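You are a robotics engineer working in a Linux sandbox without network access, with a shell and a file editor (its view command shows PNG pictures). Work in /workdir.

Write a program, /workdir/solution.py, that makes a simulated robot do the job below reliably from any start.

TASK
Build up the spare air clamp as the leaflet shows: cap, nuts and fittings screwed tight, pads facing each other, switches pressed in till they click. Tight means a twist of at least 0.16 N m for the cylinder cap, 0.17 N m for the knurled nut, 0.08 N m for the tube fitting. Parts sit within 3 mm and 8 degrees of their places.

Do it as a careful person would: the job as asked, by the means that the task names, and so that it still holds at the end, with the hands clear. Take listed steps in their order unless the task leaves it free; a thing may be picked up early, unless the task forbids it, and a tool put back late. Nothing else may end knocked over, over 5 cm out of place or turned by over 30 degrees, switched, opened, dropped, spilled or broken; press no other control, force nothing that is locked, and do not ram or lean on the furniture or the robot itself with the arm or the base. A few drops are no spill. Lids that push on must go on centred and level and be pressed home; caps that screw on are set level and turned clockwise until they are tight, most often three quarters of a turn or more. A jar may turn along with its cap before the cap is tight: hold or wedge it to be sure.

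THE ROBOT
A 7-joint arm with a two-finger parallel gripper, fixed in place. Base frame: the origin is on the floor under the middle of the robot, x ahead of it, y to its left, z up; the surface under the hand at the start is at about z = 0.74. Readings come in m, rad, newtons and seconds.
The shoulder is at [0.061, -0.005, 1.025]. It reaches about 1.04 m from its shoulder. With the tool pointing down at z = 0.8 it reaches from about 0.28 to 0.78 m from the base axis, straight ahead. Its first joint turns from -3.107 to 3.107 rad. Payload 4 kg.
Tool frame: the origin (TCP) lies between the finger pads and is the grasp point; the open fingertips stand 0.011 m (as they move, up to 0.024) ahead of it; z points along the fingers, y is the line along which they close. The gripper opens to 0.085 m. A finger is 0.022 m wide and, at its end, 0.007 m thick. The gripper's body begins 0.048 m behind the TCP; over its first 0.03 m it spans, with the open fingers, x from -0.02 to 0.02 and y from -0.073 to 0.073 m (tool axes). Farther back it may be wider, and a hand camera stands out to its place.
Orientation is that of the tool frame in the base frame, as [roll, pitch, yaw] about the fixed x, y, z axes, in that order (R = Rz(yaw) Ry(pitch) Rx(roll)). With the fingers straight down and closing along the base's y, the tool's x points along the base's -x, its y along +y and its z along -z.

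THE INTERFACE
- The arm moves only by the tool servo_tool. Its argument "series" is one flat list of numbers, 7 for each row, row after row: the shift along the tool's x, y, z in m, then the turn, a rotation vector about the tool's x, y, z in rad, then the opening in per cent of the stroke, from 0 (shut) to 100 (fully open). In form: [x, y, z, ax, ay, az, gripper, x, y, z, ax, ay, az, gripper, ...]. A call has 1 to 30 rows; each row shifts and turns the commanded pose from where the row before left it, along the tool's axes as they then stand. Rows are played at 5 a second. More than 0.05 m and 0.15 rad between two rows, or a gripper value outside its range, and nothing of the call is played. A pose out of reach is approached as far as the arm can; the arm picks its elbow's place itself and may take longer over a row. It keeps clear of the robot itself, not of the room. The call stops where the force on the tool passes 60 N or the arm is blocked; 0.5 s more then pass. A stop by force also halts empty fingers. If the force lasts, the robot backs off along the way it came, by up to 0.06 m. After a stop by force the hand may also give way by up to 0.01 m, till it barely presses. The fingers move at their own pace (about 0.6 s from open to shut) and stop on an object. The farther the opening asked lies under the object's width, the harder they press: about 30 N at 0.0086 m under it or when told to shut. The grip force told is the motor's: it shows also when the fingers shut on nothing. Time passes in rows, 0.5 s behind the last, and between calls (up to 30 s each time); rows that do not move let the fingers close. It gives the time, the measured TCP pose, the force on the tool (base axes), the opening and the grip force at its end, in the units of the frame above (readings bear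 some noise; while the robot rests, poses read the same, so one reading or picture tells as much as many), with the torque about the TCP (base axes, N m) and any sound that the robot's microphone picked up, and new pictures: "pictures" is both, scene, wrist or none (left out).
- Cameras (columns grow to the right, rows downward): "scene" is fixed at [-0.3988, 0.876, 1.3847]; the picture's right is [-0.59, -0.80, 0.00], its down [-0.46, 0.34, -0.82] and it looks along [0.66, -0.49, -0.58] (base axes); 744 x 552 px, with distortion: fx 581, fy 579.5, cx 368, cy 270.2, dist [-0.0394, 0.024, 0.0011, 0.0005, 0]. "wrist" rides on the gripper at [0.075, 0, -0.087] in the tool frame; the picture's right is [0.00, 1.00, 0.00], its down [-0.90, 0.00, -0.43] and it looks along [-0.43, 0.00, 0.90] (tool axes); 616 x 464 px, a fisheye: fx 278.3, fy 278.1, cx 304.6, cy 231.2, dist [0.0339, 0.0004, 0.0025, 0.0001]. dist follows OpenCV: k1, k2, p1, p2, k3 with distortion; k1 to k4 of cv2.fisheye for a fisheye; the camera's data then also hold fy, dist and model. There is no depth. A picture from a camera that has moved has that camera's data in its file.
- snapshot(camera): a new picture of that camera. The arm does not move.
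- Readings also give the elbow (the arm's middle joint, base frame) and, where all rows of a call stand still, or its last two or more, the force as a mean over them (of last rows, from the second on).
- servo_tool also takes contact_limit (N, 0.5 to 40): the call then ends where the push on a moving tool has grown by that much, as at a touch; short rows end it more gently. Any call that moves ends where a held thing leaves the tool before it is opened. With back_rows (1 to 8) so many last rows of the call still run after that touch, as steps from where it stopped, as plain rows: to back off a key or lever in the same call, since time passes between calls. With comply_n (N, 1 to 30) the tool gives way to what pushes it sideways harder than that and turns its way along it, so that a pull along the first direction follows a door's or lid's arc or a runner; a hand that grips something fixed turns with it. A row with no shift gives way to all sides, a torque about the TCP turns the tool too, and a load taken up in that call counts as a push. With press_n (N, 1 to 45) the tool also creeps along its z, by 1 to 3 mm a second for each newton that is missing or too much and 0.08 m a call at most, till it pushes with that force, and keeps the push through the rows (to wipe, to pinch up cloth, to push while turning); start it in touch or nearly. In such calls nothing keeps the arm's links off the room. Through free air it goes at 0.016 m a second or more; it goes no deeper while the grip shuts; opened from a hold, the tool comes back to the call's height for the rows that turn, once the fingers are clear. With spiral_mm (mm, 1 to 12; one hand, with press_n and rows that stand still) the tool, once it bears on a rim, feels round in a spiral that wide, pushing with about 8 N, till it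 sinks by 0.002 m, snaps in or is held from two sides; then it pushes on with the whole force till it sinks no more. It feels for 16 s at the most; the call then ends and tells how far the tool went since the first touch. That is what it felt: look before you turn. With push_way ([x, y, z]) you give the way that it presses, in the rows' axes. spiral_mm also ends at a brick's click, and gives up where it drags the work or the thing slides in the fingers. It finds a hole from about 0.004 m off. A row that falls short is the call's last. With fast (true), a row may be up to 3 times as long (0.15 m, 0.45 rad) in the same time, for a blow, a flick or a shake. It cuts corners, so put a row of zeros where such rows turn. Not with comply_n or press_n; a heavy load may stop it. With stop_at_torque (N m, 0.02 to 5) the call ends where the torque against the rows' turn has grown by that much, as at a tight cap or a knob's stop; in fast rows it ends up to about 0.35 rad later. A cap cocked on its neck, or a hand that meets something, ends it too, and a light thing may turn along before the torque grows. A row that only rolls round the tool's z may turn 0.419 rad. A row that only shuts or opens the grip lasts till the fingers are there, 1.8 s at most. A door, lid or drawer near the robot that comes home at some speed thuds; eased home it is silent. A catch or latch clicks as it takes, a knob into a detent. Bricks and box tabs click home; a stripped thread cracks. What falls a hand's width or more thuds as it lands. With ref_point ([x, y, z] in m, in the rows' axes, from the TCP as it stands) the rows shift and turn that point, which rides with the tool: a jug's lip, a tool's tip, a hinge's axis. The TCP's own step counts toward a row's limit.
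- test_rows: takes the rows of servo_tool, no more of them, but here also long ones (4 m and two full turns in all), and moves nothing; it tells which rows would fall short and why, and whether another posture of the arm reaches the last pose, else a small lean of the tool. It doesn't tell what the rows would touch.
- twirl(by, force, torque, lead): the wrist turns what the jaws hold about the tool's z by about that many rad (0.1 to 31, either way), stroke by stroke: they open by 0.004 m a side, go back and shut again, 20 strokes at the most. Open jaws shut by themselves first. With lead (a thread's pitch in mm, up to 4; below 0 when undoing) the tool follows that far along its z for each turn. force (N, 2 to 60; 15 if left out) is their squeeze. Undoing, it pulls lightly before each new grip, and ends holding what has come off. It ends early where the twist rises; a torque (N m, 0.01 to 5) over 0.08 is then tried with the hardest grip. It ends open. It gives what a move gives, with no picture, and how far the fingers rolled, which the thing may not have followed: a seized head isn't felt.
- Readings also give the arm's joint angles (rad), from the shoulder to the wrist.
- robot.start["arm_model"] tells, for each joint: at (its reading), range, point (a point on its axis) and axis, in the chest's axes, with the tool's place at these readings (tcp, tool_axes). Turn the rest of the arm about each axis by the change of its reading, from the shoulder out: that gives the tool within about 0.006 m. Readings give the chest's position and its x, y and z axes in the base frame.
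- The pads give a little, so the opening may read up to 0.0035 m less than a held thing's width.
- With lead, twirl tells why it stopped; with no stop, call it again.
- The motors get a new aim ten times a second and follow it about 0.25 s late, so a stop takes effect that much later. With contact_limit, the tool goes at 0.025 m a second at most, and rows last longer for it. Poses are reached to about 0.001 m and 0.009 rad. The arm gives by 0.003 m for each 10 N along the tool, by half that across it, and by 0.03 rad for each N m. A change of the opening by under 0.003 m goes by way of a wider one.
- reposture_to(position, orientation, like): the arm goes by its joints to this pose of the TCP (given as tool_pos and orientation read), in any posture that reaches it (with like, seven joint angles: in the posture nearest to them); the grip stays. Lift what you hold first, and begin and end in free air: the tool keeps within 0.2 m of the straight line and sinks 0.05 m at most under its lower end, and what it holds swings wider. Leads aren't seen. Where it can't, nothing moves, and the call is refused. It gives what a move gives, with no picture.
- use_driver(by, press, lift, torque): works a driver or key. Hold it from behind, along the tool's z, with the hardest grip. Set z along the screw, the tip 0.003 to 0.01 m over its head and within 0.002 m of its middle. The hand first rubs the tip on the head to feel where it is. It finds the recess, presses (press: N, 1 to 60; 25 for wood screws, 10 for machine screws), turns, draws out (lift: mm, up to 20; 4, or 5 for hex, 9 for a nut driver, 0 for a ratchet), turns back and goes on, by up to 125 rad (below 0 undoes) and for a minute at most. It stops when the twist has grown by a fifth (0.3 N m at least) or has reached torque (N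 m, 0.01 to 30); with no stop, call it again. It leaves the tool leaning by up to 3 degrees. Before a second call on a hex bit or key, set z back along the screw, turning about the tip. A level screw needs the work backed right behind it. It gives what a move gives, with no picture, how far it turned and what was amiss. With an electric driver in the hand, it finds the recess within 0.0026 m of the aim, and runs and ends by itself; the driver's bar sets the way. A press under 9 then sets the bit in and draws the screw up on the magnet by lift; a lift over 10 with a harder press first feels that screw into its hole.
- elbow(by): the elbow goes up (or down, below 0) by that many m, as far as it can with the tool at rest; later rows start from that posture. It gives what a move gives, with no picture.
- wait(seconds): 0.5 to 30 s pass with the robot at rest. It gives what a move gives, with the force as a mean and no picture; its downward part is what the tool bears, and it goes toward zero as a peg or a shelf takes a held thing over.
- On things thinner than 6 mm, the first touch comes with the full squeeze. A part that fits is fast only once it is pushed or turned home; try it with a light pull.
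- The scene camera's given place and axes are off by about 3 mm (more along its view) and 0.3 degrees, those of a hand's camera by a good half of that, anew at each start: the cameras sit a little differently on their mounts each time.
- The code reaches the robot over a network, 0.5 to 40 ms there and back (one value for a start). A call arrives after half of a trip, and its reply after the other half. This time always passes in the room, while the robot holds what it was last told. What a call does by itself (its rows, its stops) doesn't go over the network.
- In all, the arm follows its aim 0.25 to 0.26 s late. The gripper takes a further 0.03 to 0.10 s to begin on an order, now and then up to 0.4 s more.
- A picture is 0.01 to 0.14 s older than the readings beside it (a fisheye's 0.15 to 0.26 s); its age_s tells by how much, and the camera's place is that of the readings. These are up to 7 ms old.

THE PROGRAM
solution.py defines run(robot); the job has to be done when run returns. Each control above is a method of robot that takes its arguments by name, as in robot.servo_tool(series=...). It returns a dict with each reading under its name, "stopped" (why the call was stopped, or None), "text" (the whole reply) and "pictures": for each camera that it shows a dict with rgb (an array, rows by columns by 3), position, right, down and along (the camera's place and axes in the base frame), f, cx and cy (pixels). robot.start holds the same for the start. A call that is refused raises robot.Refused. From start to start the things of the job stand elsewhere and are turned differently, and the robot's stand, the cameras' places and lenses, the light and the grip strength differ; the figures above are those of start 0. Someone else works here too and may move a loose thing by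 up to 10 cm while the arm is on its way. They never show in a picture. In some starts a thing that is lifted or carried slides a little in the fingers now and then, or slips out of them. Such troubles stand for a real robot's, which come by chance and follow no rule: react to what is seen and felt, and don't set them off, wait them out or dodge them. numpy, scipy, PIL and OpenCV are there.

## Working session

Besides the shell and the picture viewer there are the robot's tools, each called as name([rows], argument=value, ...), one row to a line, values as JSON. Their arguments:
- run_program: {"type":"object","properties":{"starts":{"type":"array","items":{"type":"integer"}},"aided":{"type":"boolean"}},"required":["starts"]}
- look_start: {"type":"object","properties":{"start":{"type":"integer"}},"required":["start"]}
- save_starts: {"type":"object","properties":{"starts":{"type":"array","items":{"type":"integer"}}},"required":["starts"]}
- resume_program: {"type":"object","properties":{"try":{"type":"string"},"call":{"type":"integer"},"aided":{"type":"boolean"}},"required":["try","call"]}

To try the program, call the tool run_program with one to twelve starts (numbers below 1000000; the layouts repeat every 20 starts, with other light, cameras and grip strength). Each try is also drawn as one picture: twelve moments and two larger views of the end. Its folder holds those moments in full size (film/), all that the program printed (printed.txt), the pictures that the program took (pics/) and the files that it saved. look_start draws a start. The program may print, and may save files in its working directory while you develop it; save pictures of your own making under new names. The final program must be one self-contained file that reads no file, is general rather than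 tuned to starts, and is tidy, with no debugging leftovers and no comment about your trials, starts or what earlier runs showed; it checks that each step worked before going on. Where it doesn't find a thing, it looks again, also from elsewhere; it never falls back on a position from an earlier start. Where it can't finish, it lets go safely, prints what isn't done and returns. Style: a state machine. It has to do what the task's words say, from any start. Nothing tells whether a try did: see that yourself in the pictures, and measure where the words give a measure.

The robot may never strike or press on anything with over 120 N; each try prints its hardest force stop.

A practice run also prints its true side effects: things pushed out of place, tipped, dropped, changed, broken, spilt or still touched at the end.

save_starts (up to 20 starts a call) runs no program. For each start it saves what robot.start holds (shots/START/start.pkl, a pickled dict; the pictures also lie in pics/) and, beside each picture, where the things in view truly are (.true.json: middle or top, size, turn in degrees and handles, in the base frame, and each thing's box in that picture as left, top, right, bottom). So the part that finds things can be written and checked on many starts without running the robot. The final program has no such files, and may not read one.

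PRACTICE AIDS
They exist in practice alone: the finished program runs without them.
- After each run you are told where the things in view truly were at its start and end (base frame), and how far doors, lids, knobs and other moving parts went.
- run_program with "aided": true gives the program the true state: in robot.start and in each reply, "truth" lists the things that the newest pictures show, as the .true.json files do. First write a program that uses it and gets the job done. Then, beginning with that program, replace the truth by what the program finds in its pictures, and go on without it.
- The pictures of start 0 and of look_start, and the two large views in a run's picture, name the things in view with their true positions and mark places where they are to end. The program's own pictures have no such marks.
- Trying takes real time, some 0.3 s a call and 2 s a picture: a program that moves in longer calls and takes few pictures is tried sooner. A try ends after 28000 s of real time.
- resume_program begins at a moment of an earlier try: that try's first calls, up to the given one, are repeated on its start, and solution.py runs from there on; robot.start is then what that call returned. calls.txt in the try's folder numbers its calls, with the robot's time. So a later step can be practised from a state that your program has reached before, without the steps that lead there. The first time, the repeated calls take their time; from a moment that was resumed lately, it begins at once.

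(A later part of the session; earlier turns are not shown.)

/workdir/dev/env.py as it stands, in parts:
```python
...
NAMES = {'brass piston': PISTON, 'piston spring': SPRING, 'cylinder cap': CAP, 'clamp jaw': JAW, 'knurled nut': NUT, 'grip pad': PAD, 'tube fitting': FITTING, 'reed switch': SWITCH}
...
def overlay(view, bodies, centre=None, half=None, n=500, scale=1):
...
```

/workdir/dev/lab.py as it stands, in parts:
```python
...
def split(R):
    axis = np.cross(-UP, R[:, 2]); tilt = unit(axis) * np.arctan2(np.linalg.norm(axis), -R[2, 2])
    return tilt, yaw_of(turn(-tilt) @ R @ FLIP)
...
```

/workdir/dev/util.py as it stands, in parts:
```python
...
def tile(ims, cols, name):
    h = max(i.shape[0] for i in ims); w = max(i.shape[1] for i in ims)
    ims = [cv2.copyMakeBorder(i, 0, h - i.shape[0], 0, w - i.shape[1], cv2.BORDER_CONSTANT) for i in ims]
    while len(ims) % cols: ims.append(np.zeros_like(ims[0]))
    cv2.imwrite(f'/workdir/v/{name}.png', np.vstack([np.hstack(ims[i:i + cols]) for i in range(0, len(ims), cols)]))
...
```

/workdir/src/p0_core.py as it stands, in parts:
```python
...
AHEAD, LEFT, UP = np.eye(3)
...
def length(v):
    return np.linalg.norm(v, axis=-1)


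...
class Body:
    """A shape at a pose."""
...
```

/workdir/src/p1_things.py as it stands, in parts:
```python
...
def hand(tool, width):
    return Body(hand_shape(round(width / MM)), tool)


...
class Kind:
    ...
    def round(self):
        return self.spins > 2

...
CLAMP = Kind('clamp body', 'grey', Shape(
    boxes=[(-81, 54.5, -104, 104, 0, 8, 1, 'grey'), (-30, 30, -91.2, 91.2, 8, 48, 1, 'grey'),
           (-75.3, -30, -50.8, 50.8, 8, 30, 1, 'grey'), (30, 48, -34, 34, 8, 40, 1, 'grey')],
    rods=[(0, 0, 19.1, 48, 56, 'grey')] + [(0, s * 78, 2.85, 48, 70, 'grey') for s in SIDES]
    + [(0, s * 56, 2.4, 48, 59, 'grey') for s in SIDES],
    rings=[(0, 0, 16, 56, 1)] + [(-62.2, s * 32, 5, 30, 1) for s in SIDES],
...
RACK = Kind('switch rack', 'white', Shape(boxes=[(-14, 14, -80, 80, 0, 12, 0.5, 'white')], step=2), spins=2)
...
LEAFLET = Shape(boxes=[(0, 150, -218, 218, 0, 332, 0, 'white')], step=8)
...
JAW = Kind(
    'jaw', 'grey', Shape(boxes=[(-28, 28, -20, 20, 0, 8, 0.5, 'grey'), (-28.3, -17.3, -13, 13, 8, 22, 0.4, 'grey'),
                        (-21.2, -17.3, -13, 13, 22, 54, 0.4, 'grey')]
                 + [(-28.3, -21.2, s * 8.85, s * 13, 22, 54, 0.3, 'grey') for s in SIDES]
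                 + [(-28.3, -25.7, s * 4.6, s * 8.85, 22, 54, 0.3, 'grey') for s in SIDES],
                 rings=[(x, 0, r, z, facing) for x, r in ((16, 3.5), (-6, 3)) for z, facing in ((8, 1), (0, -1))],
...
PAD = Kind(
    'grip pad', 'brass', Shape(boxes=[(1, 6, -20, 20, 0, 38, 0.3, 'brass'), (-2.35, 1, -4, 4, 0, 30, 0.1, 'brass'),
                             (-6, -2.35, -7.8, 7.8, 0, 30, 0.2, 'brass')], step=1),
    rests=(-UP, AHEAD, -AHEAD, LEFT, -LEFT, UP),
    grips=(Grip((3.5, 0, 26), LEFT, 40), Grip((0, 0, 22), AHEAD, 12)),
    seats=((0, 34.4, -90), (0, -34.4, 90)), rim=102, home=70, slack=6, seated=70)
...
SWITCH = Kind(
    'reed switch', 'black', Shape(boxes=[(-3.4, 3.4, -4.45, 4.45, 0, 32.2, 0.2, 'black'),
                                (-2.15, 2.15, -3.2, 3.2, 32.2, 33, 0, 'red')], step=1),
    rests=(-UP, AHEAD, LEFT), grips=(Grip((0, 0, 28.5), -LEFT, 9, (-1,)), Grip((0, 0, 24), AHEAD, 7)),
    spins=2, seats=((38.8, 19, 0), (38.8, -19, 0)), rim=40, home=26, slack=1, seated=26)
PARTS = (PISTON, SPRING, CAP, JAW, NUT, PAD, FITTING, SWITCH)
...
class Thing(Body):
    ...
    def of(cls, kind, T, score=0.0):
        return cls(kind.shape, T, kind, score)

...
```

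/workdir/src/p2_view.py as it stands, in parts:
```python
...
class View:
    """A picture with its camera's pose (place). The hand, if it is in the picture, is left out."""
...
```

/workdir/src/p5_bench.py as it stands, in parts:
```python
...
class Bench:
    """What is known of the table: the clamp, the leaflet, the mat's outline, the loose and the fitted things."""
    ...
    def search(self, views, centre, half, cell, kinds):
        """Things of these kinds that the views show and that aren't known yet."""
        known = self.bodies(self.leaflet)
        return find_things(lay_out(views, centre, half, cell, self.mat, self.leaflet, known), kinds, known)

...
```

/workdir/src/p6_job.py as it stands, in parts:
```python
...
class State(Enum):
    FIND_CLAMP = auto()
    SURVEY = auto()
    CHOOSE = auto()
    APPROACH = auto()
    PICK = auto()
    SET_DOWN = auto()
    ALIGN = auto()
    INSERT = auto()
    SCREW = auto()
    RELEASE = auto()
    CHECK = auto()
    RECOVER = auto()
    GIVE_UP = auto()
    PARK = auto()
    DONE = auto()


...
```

```bash
cd /workdir; cat > sum.sh <<'EOF'
#!/bin/bash
# compact summary of a run: ./sum.sh 020_start19
for d in /workdir/runs/${1}*; do echo "== $(basename $d)"; grep -v '^$' $d/printed.txt | python3 -c "
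import sys,re
line=''; 
for l in sys.stdin:
    l=l.rstrip()
    if l.startswith('CHOOSE'): print(line); line=l[7:]+':'
    elif l.startswith('  LOAD'): line+=' L'+re.sub(r' +',' ',l.split('shift')[1]).replace('pitch ','p').replace('score ','s')
    elif l.startswith('  SEAT'): line+=' S'+re.sub(r' +',' ',l.split(' at')[1]).replace('yaw ','y').replace('score ','s')
    elif l.startswith('  SEEN'): line+=' V'+(re.sub(r' +',' ',l.split('moved')[1]).replace('score ','s') if 'moved' in l else 'NOT')
    elif l.startswith('INSERT'): n=0
    elif l.startswith(('SURVEY','SET_DOWN','RECOVER','GIVE')): line+=' '+l.split()[0]
    elif not l.startswith(' ') and not l.split()[0].isupper(): line+=' <<'+l+'>>'
    elif 'heard' in l: line+=' '+l[l.index('heard'):][:40]
print(line)
"; done
EOF
chmod +x sum.sh; ./sum.sh 020_start19;  ./sum.sh 020_start0
```

```text
== 020_start19
 SURVEY
piston t36: V[-0.4 -1.1 0. ] s0.63 L[-0.3 -0. -0. ] p-0.0 s0.63 S[-0. 0. 26.4] y0.0 s0.63
spring t102: V[-0. -0.2 0. ] s0.66 L[0.4 0. 0. ] p0.0 s0.48 S[-0. 0. 40.] y0.0 s0.00
cylinder cap t137: V[-0.1 0.6 0. ] s0.88 L[-0.7 0. 0. ] p-0.0 s0.86 S[ 0. -0. 47.2] y0.0 s0.83
jaw t214: V[ 0.1 -0.4 0. ] s0.66 <<pick: the fingers missed the jaw>> RECOVER
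jaw t237: V[-1.9 58.8 0. ] s0.69 V[-0.3 0.2 0. ] s0.70 L[-0.4 0. -0. ] p0.0 s0.53 S[-0.1 62. 47.6] y0.6 s0.79
jaw t276: V[ 0.5 -0.6 0. ] s0.61 L[ 0.1 -0. -0. ] p0.3 s0.55 S[ -0.6 -61.9 47.7] y-0.4 s0.62
knurled nut t310: V[0.3 0.9 0. ] s0.76 L[-0.2 0. 0. ] p0.0 s0.63 S[-0. 78. 54.7] y0.0 s0.93
knurled nut t482: V[-0.3 0.6 0. ] s0.75 L[ 0.2 -0. 0. ] p0.0 s0.68 S[ -0. -78. 55.4] y0.0 s0.71
grip pad t651: V[ 0.8 -0.3 0. ] s0.84 L[ 0. -0. 0.] p-0.1 s0.62 S[ 1.5 34.9 70.8] y0.0 s0.77
grip pad t694: V[-0.1 0.1 0. ] s0.89 L[-0.4 0. 0. ] p-0.1 s0.77 S[ 0.1 -34.2 69.2] y0.0 s0.89
tube fitting t730: V[-0. -0.7 0. ] s0.61 L[-0.1 -0. -0. ] p0.1 s0.79 S[-62.2 32. 22.7] y0.0 s0.64
tube fitting t819: V[-0.3 0.8 0. ] s0.64 L[-0.2 -0. -0. ] p0.1 s0.81 S[-62.2 -32. 23.1] y0.0 s0.66
reed switch t907: V[ 1.4 -0.6 0. ] s0.56 L[0. 0. 0.] p-0.0 s0.00 <<The reed switch does not slide in; looking again.>> L[-0. 0. 0.] p-0.0 s0.00 <<The reed switch does not slide in; looking again.>> L[ 0. -0. -0.] p-0.0 s0.00 <<The reed switch does not slide in; looking again.>> L[-0. 0. 0.] p-0.0 s0.00 <<The reed switch does not slide in; looking again.>> L[ 0. 0. -0.] p-0.0 s0.00 <<The reed switch does not slide in; looking again.>> L[-0. 0. -0.] p-0.0 s0.00 <<The reed switch does not slide in; looking again.>> L[-0. 0. -0.] p-0.0 s0.00 <<The reed switch does not slide in; looking again.>> L[-0. -0. 0.] p-0.0 s0.00 <<The reed switch does not slide in; looking again.>> L[ 0. -0. -0.] p-0.0 s0.00 <<The reed switch does not slide in; looking again.>> GIVE_UP <<Not done: reed switch 1, reed switch 2.>>
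== 020_start0
 SURVEY
piston t35: V[0.3 0.2 0. ] s0.72 L[-0.1 0. -0. ] p0.0 s0.66 S[ 0. -0. 27.3] y0.0 s0.62
spring t92: V[-0.7 -0. 0. ] s0.71 <<pick: the fingers missed the spring>> RECOVER
spring t112: V[-59.4 -55.6 0. ] s0.61 V[-1.1 -0.5 0. ] s0.76 L[ 0.4 -0. 0. ] p0.0 s0.58 S[ 0. 0. 40.] y0.0 s0.00
cylinder cap t150: V[-0.7 -0.1 0. ] s0.91 L[ 0.2 -0. 0. ] p-0.0 s0.88 S[-0. 0. 48.] y0.0 s0.81
jaw t229: V[0. 0.4 0. ] s0.71 L[-0.5 -0. 0. ] p-0.1 s0.69 S[-0.3 62.9 47.8] y-0.7 s0.77
jaw t266: V[-0.3 0.5 0. ] s0.60 SET_DOWN L[-0.3 0. -0. ] p-0.1 s0.19
jaw t305: V[-0.5 4. 0. ] s0.51 L[-0.3 -0. 0. ] p-0.0 s0.39 S[ 0.4 -61.9 47.9] y1.1 s0.75
knurled nut t351: V[-0.5 0.6 0. ] s0.77 L[-0.3 0. 0. ] p0.0 s0.64 S[-0. 78. 55.7] y0.0 s0.72
knurled nut t537: V[-0. 0.7 0. ] s0.79 L[-0.5 0. -0. ] p0.0 s0.53 S[ 0. -78. 56.8] y0.0 s0.68
grip pad t707: V[ 0. -0.5 0. ] s0.86 L[-0.4 -0. 0. ] p-0.1 s0.61 S[ 0.1 34.8 70.8] y0.0 s0.80
grip pad t751: V[ 0.6 -0.1 0. ] s0.80 L[-0.5 -0. -0. ] p-0.0 s0.72 S[ 0.6 -34. 70. ] y0.0 s0.72
tube fitting t791: V[ 0.7 -0.3 0. ] s0.69 L[-0.2 -0. -0. ] p0.0 s0.85 S[-62.2 32. 23.7] y0.0 s0.70
tube fitting t887: V[ 0.1 -0.2 0. ] s0.73 L[-0.1 0. -0. ] p0.1 s0.80 S[-62.2 -32. 23.4] y0.0 s0.76
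reed switch t978: V[-0.2 0.3 0. ] s0.71 L[-0.2 -0. -0. ] p-0.0 s0.31 heard: snap S[38.8 19. 27.1] y0.0 s0.65
reed switch t1011: V[-0.1 -0.2 0. ] s0.92 L[ 0.1 -0. 0. ] p-0.0 s0.39 heard: snap S[ 38.8 -19. 24.5] y0.0 s0.64
None t1044: <<The air clamp is built up.>>
```

```bash
cd /workdir; ./sum.sh 020_start6; ./sum.sh 020_start9; grep -v '^$' runs/020_start19/printed.txt | awk '/^CHOOSE reed/{f=1} f' | head -42 | cut -c1-200
```

```text
== 020_start6
 SURVEY
piston t34: V[ 0. -0.5 0. ] s0.64 <<pick: the fingers missed the piston>> RECOVER
piston t82: V[-51.1 -64.3 0. ] s0.61 V[0.5 0.4 0. ] s0.69 <<align: the piston has left the fingers>> RECOVER SURVEY
piston t137: V[-0.4 -0.3 0. ] s0.63 <<pick: the piston has left the fingers>> RECOVER SURVEY
piston t220: V[-0.4 -0.1 0. ] s0.57 L[ 0.3 -0. -0. ] p0.0 s0.52 S[ 0. -0. 24.7] y0.0 s0.88
spring t284: V[0.1 0.4 0. ] s0.79 L[-0.9 0. -0. ] p0.0 s0.54 S[ 0. -0. 40.] y0.0 s0.00
cylinder cap t317: V[0.1 0.1 0. ] s0.91 L[-0.6 -0. 0. ] p0.2 s0.88 S[-0.1 0. 48. ] y0.0 s0.77
jaw t406: V[0.3 0.3 0. ] s0.64 L[-0.1 0. 0. ] p-0.1 s0.51 S[ 0.3 61.3 47.6] y-1.3 s0.76
jaw t448: V[ 0.1 -0.1 0. ] s0.64 L[-0.6 0. 0. ] p-0.1 s0.49 S[ 0.4 -62.6 48. ] y-0.3 s0.72
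knurled nut t491: V[-0.6 -0. 0. ] s0.74 <<pick: the knurled nut has left the fingers>> RECOVER SURVEY
knurled nut t539: V[-0. 0.2 0. ] s0.75 L[0. 0. 0.] p0.0 s0.53 S[ 0. 78. 55.8] y0.0 s0.64
knurled nut t735: V[-0.2 -0.6 0. ] s0.74 L[-0.3 0. -0. ] p0.0 s0.52 S[ -0. -78. 55.3] y0.0 s0.75
grip pad t902: V[-0.2 -0. 0. ] s0.84 L[0.3 0. 0. ] p-0.0 s0.52 S[-0.1 33.8 69.6] y0.0 s0.68
grip pad t940: V[ 0.6 -0.1 0. ] s0.74 <<pick: the grip pad has left the fingers>> RECOVER SURVEY
grip pad t991: V[-0.1 0.2 0. ] s0.79 L[-0.5 -0. 0. ] p0.0 s0.49 S[ 0.5 -34.6 70.7] y0.0 s0.82
tube fitting t1057: V[ 0.4 -0.2 0. ] s0.56 L[-0.1 -0. -0. ] p0.1 s0.75 S[-62.2 32. 22.4] y0.0 s0.63
tube fitting t1151: <<No tube fitting to take is known; looking again.>> SURVEY
tube fitting t1185: V[ 0.6 -0.6 0. ] s0.63 SET_DOWN L[-0.4 -0. -0. ] p0.0 s0.42
tube fitting t1246: V[ 0.8 -0.8 0. ] s0.62 L[-0.9 -0. -0. ] p0.1 s0.81 S[-62.2 -32. 23.4] y0.0 s0.68
reed switch t1332: V[-1. 2. 0.] s0.76 L[-0.7 0. -0. ] p0.0 s0.39 heard: snap S[38.8 19. 27. ] y0.0 s0.68
reed switch t1365: V[-0.3 -0.4 0. ] s0.80 L[-0.2 0. -0. ] p-0.0 s0.31 heard: snap S[ 38.8 -19. 27. ] y0.0 s0.70
None t1398: <<The air clamp is built up.>>
== 020_start9
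 SURVEY
piston t35: V[ 0.1 -0.2 0. ] s0.66 L[-0.4 0. -0. ] p-0.0 s0.60 S[ 0. -0. 26.] y0.0 s0.60
spring t97: V[-1.2 -0.3 0. ] s0.71 L[ 0.1 0. -0. ] p-0.0 s0.36 S[ 0. 0. 40.] y0.0 s0.00
cylinder cap t131: V[-0.4 0. 0. ] s0.88 <<pick: the fingers missed the cylinder cap>> RECOVER
cylinder cap t150: V[ 26.3 -60.9 0. ] s0.93 V[ 0.4 -0.3 0. ] s0.92 L[-0.5 0. 0. ] p-0.0 s0.85 S[-0. 0. 47.6] y0.0 s0.83
jaw t234: V[ 0.2 -0.3 0. ] s0.64 L[-0.3 0. 0. ] p-0.1 s0.57 S[ 0.1 62. 48. ] y-0.4 s0.75
jaw t270: V[-0.1 -0.4 0. ] s0.69 L[-0.5 -0. 0. ] p-0.2 s0.47 S[ -0.3 -62.9 48. ] y-0.2 s0.70
knurled nut t316: V[-0.5 0.7 0. ] s0.65 L[-0.4 0. -0. ] p0.0 s0.62 S[ 0. 78. 55.4] y0.0 s0.88
knurled nut t505: V[ 0.5 -0.2 0. ] s0.71 L[-0.3 -0. -0. ] p0.0 s0.59 S[ 0. -78. 55.9] y0.0 s0.73
grip pad t693: V[-0. -0.2 0. ] s0.76 L[-0.3 -0. -0. ] p0.0 s0.59 S[-0.3 34.6 70.2] y0.0 s0.83
grip pad t729: V[0.2 0.1 0. ] s0.85 L[-0.8 -0. -0. ] p-0.1 s0.51 S[ -1.3 -34.9 71.1] y0.0 s0.59
tube fitting t768: V[-0.4 -0.2 0. ] s0.64 L[-0.2 -0. -0. ] p0.0 s0.80 S[-62.2 32. 23.1] y0.0 s0.75
tube fitting t859: V[-0.1 -0.2 0. ] s0.73 L[-0.2 0. 0. ] p0.0 s0.69 S[-62.2 -32. 22.7] y0.0 s0.62
reed switch t952: V[ 0. -0.4 0. ] s0.75 L[-0.2 0. -0. ] p0.0 s0.19 heard: snap S[38.8 19. 24.1] y0.0 s0.81
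reed switch t986: V[ 0.2 -0.1 0. ] s0.72 L[-0.3 -0. -0. ] p-0.0 s0.45 <<align: the reed switch sits badly in the fingers>> RECOVER SET_DOWN L[-0.5 -0. -0. ] p-0.0 s0.42
reed switch t1026: V[-0.2 -0. 0. ] s0.82 L[ 0.2 -0. 0. ] p0.0 s0.42 <<align: the reed switch sits badly in the fingers>> RECOVER SET_DOWN L[-0.2 0. 0. ] p-0.0 s0.58
reed switch t1064: V[-0.3 0.9 0. ] s0.83 L[-0.2 0. -0. ] p-0.0 s0.36 <<align: the reed switch sits badly in the fingers>> RECOVER SET_DOWN L[-0.4 0. -0. ] p-0.0 s0.46
reed switch t1102: V[-0. -0.1 0. ] s0.86 L[0. 0. 0.] p-0.0 s0.35 <<align: the reed switch sits badly in the fingers>> RECOVER SET_DOWN L[-0.2 -0. 0. ] p-0.0 s0.43
reed switch t1140: V[-0.1 -0.5 0. ] s0.82 L[-0.3 0. -0. ] p0.0 s0.56 heard: snap S[ 38.8 -19. 25.1] y0.0 s0.84
None t1173: <<The air clamp is built up.>>
CHOOSE reed switch t907
APPROACH reed switch t907
    t910 n8 p[-160.1 -124.2  122.9] e[-0.8  0.1 -2.9] F[0.2, 0.0, -0.1] Tz-0.03 o24.5/0.0 
    snap 41
  SEEN reed switch moved[ 1.4 -0.6  0. ] score 0.56
  GRASP[-158.6 -124.7   50.8] lean -0 open 25 cost 0.8 goal None
PICK reed switch t911
    t913 n5 p[-158.6 -123.9  123. ] e[ 0.1  0.7 -2.8] F[-0.8, 0.7, 0.1] Tz-0.01 o24.5/0.1 
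    t915 n5 p[-157.7 -124.3   78.2] e[ 1.   0.3 -2.6] F[-0.1, -0.4, -0.5] Tz0.02 o24.5/0.0 
    t916 n4 p[-157.6 -124.6   60.8] e[ 1.8  0.3 -1.9] F[0.0, 0.1, -0.5] Tz0.02 o24.5/0.0 
    t918 n4 p[-158.4 -125.    54.2] e[ 1.8 -0.1 -1.5] F[-1.1, -0.8, 0.0] Tz-0.01 o24.5/0.0 
    t919 n3 p[-158.3 -124.3   50.7] e[ 2.1  0.4 -1.7] F[0.1, -0.5, 0.1] Tz-0.02 o24.5/0.0 
    t920 n1 p[-158.4 -124.3   50.9] e[ 2.   0.4 -1.5] F[-1.6, -2.0, 3.4] Tz0.09 o7.0/38.1 
    t922 n7 p[-159.7 -124.7  126.7] foot[-161.3 -131.    78.7] e[ 0.7 -0.  -0.7] F[-0.2, 0.7, 0.6] Tz-0.01 o6.8/0.3 
ALIGN reed switch t922
    t926 n17 p[ 47.3  20.  137.4] foot[40.5 19.9 89.5] e[ 1.6  1.  -0.5] F[-0.3, -0.3, -0.6] Tz-0.01 o6.8/37.5 
    snap 42
  LOAD reed switch shift[0. 0. 0.] pitch -0.0 score 0.00
INSERT reed switch t927
    t930 n7 p[46.3 18.5 97.9] foot[39.4 18.4 50. ] e[ 0.6 -0.5 -2. ] F[0.0, 0.7, 0.1] Tz0.0 o6.8/37.6 
    t931 n3 p[45.4 19.4 93.9] foot[38.5 19.3 46. ] e[ 0.1 -0.  -2.4] F[0.4, -0.2, -0.5] Tz0.04 o6.8/37.6 
    t932 n3 p[45.7 19.6 92.3] foot[38.8 19.5 44.4] e[ 0.2  0.4 -1.7] F[0.1, 1.3, 0.5] Tz0.0 o6.8/37.0 
    t933 n3 p[45.7 19.9 89.9] foot[38.8 19.8 42. ] e[ 0.2  1.  -1.8] F[0.3, -0.7, 0.1] Tz-0.01 o6.8/37.5 
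    t935 n16 p[46.9 19.3 87.7] foot[40.  19.1 39.8] e[ 1.4  0.4 -0. ] F[0.0, 0.1, 1.2] Tz0.03 o6.8/37.6 stopped in row 8: TOUCH
    t936 n4 p[46.6 18.6 94.5] foot[39.7 18.5 46.6] e[ 1.1 -0.3 -1.2] F[-0.5, 0.5, -0.5] Tz0.0 o6.8/37.3 
    t937 n1 p[48.  18.4 93. ] foot[41.1 18.3 45.1] e[ 1.5 -0.6 -1.7] F[0.0, 0.5, 0.5] Tz0.03 o6.8/37.2 
    t938 n3 p[46.9 20.  92.2] foot[40.1 19.9 44.3] e[ 1.5  0.5 -0.7] F[1.4, 0.2, -0.1] Tz-0.02 o6.8/37.9 
    t940 n3 p[46.7 19.3 89.8] foot[39.9 19.2 41.9] e[ 1.6  0.4 -0.8] F[1.0, 0.1, -0.6] Tz0.03 o6.8/37.3 
    t942 n16 p[46.6 19.4 87.6] foot[39.7 19.2 39.7] e[ 1.5  0.5 -0. ] F[-0.1, -0.1, 1.7] Tz0.0 o6.8/37.8 stopped in row 9: TOUCH
    t943 n4 p[46.1 19.3 94.8] foot[39.3 19.2 46.9] e[ 1.   0.4 -0.8] F[0.2, 0.5, -0.5] Tz-0.01 o6.8/37.8 
    t944 n1 p[46.3 19.3 93.9] foot[39.5 19.2 46. ] e[ 1.4  0.3 -0.7] F[-0.5, 0.2, -0.1] Tz0.0 o6.8/37.5 
    t945 n3 p[45.5 18.9 91.3] foot[38.7 18.8 43.4] e[ 1.7  0.  -0.8] F[0.0, 0.2, 0.2] Tz0.03 o6.8/38.1 
    t946 n2 p[44.9 20.2 88.7] foot[38.  20.1 40.8] e[ 1.6  1.2 -1.6] F[-0.1, -0.1, -1.0] Tz0.02 o6.8/37.6 
    t948 n15 p[44.7 20.  87.1] foot[37.8 19.9 39.2] e[ 1.4  1.  -0. ] F[0.4, -0.2, 1.0] Tz-0.03 o6.8/37.2 stopped in row 8: TOUCH
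    t950 n4 p[45.  19.6 95.5] foot[38.2 19.5 47.6] e[1.7 0.6 0.4] F[0.2, -0.5, -0.1] Tz-0.03 o6.8/37.9 
    t950 n2 p[47.2 19.6 93.5] foot[40.3 19.5 45.6] e[ 1.1 -0.1 -0.6] F[-0.5, 0.5, -0.7] Tz0.01 o6.8/37.4 
    t952 n3 p[46.6 20.6 91.7] foot[39.8 20.5 43.8] e[1.3 0.8 0.2] F[-0.5, -0.1, 0.5] Tz-0.02 o6.8/38.0 
    t953 n3 p[46.5 19.5 89.2] foot[39.7 19.4 41.3] e[1.6 0.2 0.1] F[0.3, 0.7, 0.6] Tz0.01 o6.8/37.6 
    t955 n15 p[46.7 20.6 87.7] foot[39.8 20.4 39.8] e[ 1.8  1.3 -0. ] F[-0.4, -0.6, 2.2] Tz0.05 o6.8/38.1 stopped in row 7: TOUCH
    t956 n4 p[46.1 19.8 94.8] foot[39.3 19.7 46.9] e[ 1.2  0.5 -0.9] F[0.6, -0.3, 0.2] Tz-0.01 o6.8/37.6 
    t957 n1 p[46.9 18.8 94.6] foot[40.  18.7 46.7] e[ 1.6  0.5 -0.1] F[0.6, -1.0, 0.0] Tz-0.01 o6.8/37.5 
    t958 n4 p[45.4 17.8 91.3] foot[38.6 17.7 43.4] e[ 1.2 -0.2 -0.5] F[0.0, -0.5, -1.3] Tz0.02 o6.8/37.2 
```

```bash
cd /workdir; cat > dev/a1.py <<'EOF'
exec(open('/workdir/dev/env.py').read())
KIND = {k.name: k for k in (*PARTS, RACK)}
def runsnaps(run): return [(f, pickle.load(open(f, 'rb'))) for f in sorted(glob.glob(f'/workdir/runs/{run}*/snap*.pkl'))]
def th(p): return p and Thing.of(KIND[p[0]], p[1])
def vw(d): return View(d, d['tool'] @ d['camera'], hand(d['tool'], d['opening']))
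def bench_from(d):
    b = Bench(Thing.of(CLAMP, d['clamp'])); b.leaflet = d['leaflet'] is not None and Body(LEAFLET, d['leaflet']) or None; b.mat = d['mat']
    b.loose = [th(p) for p in d['loose']]; keys = [(k, i) for k in PARTS for i in range(len(k.seats))]; b.fitted = {k: th(p) for k, p in zip(keys, d['fitted'])}
    return b
def truth_near(d, kind, p):
    c = [t for t in d['truth'] or [] if NAMES.get(t['name']) is kind and 'centre' in t]
    return min(c, key=lambda t: length(np.array(t['centre']) - p), default=None)
def tag(f): return f.split('/')[-2][:3] + '.' + f.split('/')[-2].split('start')[1] + '.' + f[-6:-4]
EOF
cat > /tmp/x.py <<'EOF'
exec(open('/workdir/dev/a1.py').read())
for f, d in runsnaps('020'):
    if d['load'] and d['state'] in ('ALIGN','SET_DOWN'):
        load = th(d['load']); W = Thing.of(load.kind, d['tool'] @ load.pose); t = truth_near(d, load.kind, W.middle)
        if t is None: continue
        e = (np.array(t['centre']) - W.middle) @ d['tool'][:3, :3] * 1000
        if abs(e[2]) > 1.0 or abs(e[0]) > 1 or t['tilt'] > 1: print(tag(f), load.kind.name, e.round(1), t['tilt'])
EOF
python3 /tmp/x.py; for s in 0 6 9 19; do grep -v '^$' runs/020_start$s/printed.txt | python3 -c "
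import sys,re
st=None
for l in sys.stdin:
    if not l.startswith(' '):
        if st=='SCREW': print(name, n, tz[-9:], end=' | ')
        if st=='INSERT': print(name[:3], 'T', touch, end='; ')
        st=l.split()[0]; name=' '.join(l.split()[1:-1]); tz=[]; n=0; touch=[]
    elif 'Tz' in l:
        tz.append(float(re.search('Tz(\S+)',l).group(1))); n+=' n1 ' in l
        if 'TOUCH' in l and 'foot' in l: touch.append(float(re.search(r'foot\[([^\]]*)',l).group(1).split()[2]))
print()
" | cut -c1-900; done
```

```text
020.0.07 piston [ 1.1  0.4 -0.1] 0
020.0.15 cylinder cap [ 1.  -0.1 -0.6] 0
020.0.21 jaw [-1.6 -5.8 -0.6] 0
020.0.44 reed switch [ 0.  -0.  -0.2] 2
020.19.24 knurled nut [ 0.1 -0.3 -0.6] 2
020.19.42 reed switch [ 1.6 -0.1 -0.1] 1
020.19.43 reed switch [ 1.3 -0.1 -0. ] 0
020.19.44 reed switch [ 1.1 -0.   0.4] 0
020.19.45 reed switch [ 1.4 -0.5  0.1] 0
020.19.46 reed switch [ 1.4 -0.3 -0. ] 0
020.19.47 reed switch [ 1.2 -0.7  0.2] 0
020.19.48 reed switch [ 1.4 -0.1 -0.6] 0
020.19.49 reed switch [ 1.8 -0.2 -0.3] 0
020.6.67 grip pad [-0.4  0.2  2.7] 3
020.9.27 knurled nut [ 0.3 -0.3 -0.2] 2
020.9.42 reed switch [-0.8  0.1 -0.1] 2
020.9.51 reed switch [ 0.6  0.8 -0.5] 2
020.9.52 reed switch [ 0.2  0.8 -0.2] 2
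pis T []; spr T []; cyl T []; cylinder cap 7 [0.03, 0.0, 0.04, 0.04, 0.05, 0.05, 0.08, 0.23, 0.23] | jaw T [48.2]; jaw T [68.8, 69.1, 48.2]; knu T []; knurled nut 11 [0.1, 0.1, 0.2, 0.12, 0.06, 0.14, 0.26, 0.13, 0.29] | knu T []; knurled nut 9 [0.0, 0.05, 0.01, 0.04, 0.02, 0.27, 0.18, 0.21, 0.32] | gri T [101.5]; gri T []; tub T [25.9]; tube fitting 9 [-0.04, -0.02, 0.02, 0.02, 0.05, 0.11, 0.24, 0.06, 0.19] | tub T []; tube fitting 8 [0.01, -0.03, 0.0, -0.01, 0.07, 0.1, 0.12, 0.21, 0.17] | ree T []; ree T []; 
pis T []; spr T []; cyl T []; cylinder cap 7 [0.04, 0.03, 0.03, 0.05, 0.05, 0.03, 0.09, 0.21, 0.27] | jaw T [68.6, 48.1]; jaw T [55.4, 63.7, 47.9]; knu T [62.3]; knurled nut 11 [0.08, 0.09, 0.11, 0.16, 0.16, 0.1, 0.14, 0.33, 0.27] | knu T []; knurled nut 10 [0.06, 0.02, 0.06, 0.07, 0.09, 0.22, 0.14, 0.17, 0.31] | gri T []; gri T [73.0]; tub T [29.9, 26.2]; tube fitting 8 [0.01, 0.01, -0.01, 0.02, 0.07, 0.11, 0.11, 0.13, 0.15] | tub T []; tube fitting 8 [-0.02, 0.04, 0.0, 0.01, 0.09, 0.14, 0.12, 0.11, 0.14] | ree T []; ree T []; 
pis T []; spr T []; cyl T []; cylinder cap 8 [0.04, 0.04, 0.03, -0.02, 0.01, 0.08, 0.19, 0.31, 0.64] | jaw T []; jaw T [69.7, 47.7]; knu T []; knurled nut 9 [0.0, 0.0, -0.04, -0.01, 0.11, 0.1, 0.24, 0.16, 0.27] | knu T []; knurled nut 10 [0.03, 0.0, 0.01, 0.0, 0.01, 0.08, 0.15, 0.33, 0.28] | gri T []; gri T []; tub T [25.9]; tube fitting 7 [0.0, -0.02, 0.01, 0.01, 0.05, 0.07, 0.11, 0.26, 0.2] | tub T [26.0]; tube fitting 6 [-0.03, 0.02, 0.03, -0.05, -0.01, 0.03, 0.03, 0.16, 0.2] | ree T []; ree T []; 
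pis T [26.1]; spr T []; cyl T []; cylinder cap 7 [0.08, 0.01, 0.01, 0.01, 0.02, -0.05, 0.14, 0.21, 0.29] | jaw T [47.9]; jaw T [47.9]; knu T [61.8]; knurled nut 9 [0.05, 0.01, 0.01, 0.02, 0.06, 0.15, 0.2, 0.41, 0.39] | knu T []; knurled nut 10 [0.07, -0.02, 0.03, 0.08, 0.01, 0.06, 0.15, 0.3, 0.24] | gri T []; gri T []; tub T [25.8]; tube fitting 8 [0.01, 0.01, 0.03, 0.03, 0.07, 0.09, 0.08, 0.15, 0.28] | tub T [26.3]; tube fitting 6 [0.01, 0.0, -0.02, 0.04, -0.02, 0.05, 0.04, 0.14, 0.15] | ree T [39.8, 39.7, 39.2, 39.8, 39.9, 39.9, 39.7]; ree T [39.8, 39.6, 39.9, 39.9, 39.1, 39.1, 39.9]; ree T [39.4, 39.9, 39.9, 39.9, 39.2, 39.9, 39.9]; ree T [39.6, 39.8, 39.1, 40.0, 39.3, 39.8, 39.7]; ree T [40.0, 39.9, 39.2, 39.8, 39.8, 39.6, 39.8]; ree T [39.8, 40.0, 39.2, 39.9, 39.2, 39.8, 39.9]; ree T [39.8, 39.8, 39.1, 40.0, 39.4, 39.2, 39.9]; ree T [39.9, 39.8, 39.7, 39.9, 39.2, 39.2, 39.8]; ree T <string>:10: SyntaxWarning: invalid escape sequence '\S'
<string>:10: SyntaxWarning: invalid escape sequence '\S'
<string>:10: SyntaxWarning: invalid escape sequence '\S'
<string>:10: SyntaxWarning: invalid escape sequence '\S'
```

```bash
cd /workdir; grep -h -o "o[0-9.]*/[23][0-9]\.[0-9]" runs/020_start*/printed.txt | sed 's/.*\///' | cut -d. -f1 | sort | uniq -c | tr '\n' ';'; echo; grep -v '^$' runs/020_start0/printed.txt | awk '/^APPROACH jaw t26/{f=1} f' | head -24 | cut -c1-170; cat > /tmp/x.py <<'EOF'
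exec(open('/workdir/dev/a1.py').read())
S = runsnaps('020_start0'); ims=[]
for i in (20,21):
    d=S[i][1]; v=vw(d)
    W = Thing.of(JAW, d['tool'] @ d['load'][1]) if d['load'] else th(d['target'])
    ims.append(overlay(v,[W],W.middle,0.05,330))
for f,d in S:
    if d['state']=='CHECK' and d['todo'][0][0] in ('piston','spring'):
        ims.append(overlay(vw(d),[],d['clamp'][:3,3]+UP*0.055,0.035,330))
d=S[44][1]; W = Thing.of(SWITCH, d['tool'] @ d['load'][1]); ims.append(overlay(vw(d),[W],W.middle,0.035,330))
d=runsnaps('020_start6')[67][1]; W = Thing.of(PAD, d['tool'] @ d['load'][1]); ims.append(overlay(vw(d),[W],W.middle,0.04,330))
tile(ims,3,'a')
EOF
python3 /tmp/x.py
```

```text
      1 24;      1 26;      6 28;    203 29;     90 30;      1 31;      1 33;    221 34;     92 35;      4 36;    639 37;    249 38;
APPROACH jaw t266
    t271 n11 p[ 84.  199.4 129.9] e[ 0.6  1.7 -0.4] F[-0.4, 0.6, -0.2] Tz-0.01 o48.4/0.1 
    snap 20
  SEEN jaw moved[-0.3  0.5  0. ] score 0.60
  GRASP[ 82.4 199.2  55.3] lean -30 open 48 cost 1.2 goal [ -39.9 -240.1    0. ]
PICK jaw t272
    t275 n5 p[ 83.9 199.3 129.6] e[ 1.   1.2 -0.7] F[1.0, -0.5, -0.4] Tz0.01 o48.4/0.1 
    t278 n5 p[ 83.  199.5  86.1] e[0.2 0.7 0.8] F[0.0, 0.0, 0.4] Tz-0.03 o48.4/0.1 
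    t279 n5 p[ 83. 200.  65.] e[-0.   1.5  0.2] F[-1.2, 0.6, 0.0] Tz0.04 o48.4/0.1 
    t281 n4 p[ 82.8 197.8  59. ] e[1.3 0.4 1. ] F[-0.2, 0.0, 0.6] Tz0.03 o48.4/0.0 
    t282 n3 p[ 82.1 198.7  55.3] e[1.  0.1 0.8] F[1.7, 0.2, -0.3] Tz0.02 o48.4/0.0 
    t283 n1 p[ 82.1 198.7  55.6] e[1.  0.1 1.1] F[-0.4, 0.4, 1.0] Tz-0.01 o28.3/29.9 
    t285 n7 p[ 81.4 199.  129.9] foot[ 77.6 231.6  74.7] e[ 0.3 -0.2  0.4] F[0.0, -0.2, 0.2] Tz0.0 o28.3/30.2 
SET_DOWN jaw t285
    t292 n30 p[ -64.6 -221.1  131.1] foot[ -40.  -241.9   75.5] e[ 1.1 -1.2  0.5] F[0.5, 0.0, -0.8] Tz0.0 o28.3/29.9 
    snap 21
  LOAD jaw shift[-0.3  0.  -0. ] pitch -0.1 score 0.19
    t295 n5 p[ -64.6 -220.2  130.6] foot[ -40.3 -240.7   74.9] e[ 0.2 -0.6 -0.1] F[0.1, 0.4, -0.3] Tz0.0 o28.3/30.1 
    t298 n5 p[ -64.6 -220.6   81.3] foot[ -40.3 -241.1   25.6] e[ 0.5 -0.9  0.6] F[-0.9, -0.8, -0.3] Tz-0.02 o28.3/29.6 
    t299 n5 p[ -64.3 -218.3   63.2] foot[ -39.9 -238.8    7.5] e[-0.6  0.3 -0.2] F[0.0, 0.7, -0.6] Tz0.01 o28.3/29.3 
    t302 n9 p[ -63.9 -220.5   55.4] foot[ -39.6 -241.1   -0.3] e[ 0.7 -0.5  0.1] F[-0.3, -0.5, 0.8] Tz-0.01 o28.3/29.5 stopped in row 9: TOUCH
    t302 n1 p[ -63.8 -220.5   55.4] foot[ -39.5 -241.1   -0.3] e[ 0.8 -0.4  0. ] F[-0.6, -1.7, -0.2] Tz-0.03 o28.3/29.9 
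    t303 n1 p[ -63.8 -220.5   55.4] foot[ -39.5 -241.1   -0.3] e[ 0.8 -0.4  0. ] F[0.5, -0.8, 0.1] Tz0.02 o36.8/0.0 
    t305 n7 p[ -63.9 -220.2  130.9] e[ 0.5 -0.3  0.5] F[-0.8, 0.1, 0.7] Tz0.02 o36.8/0.1 
```

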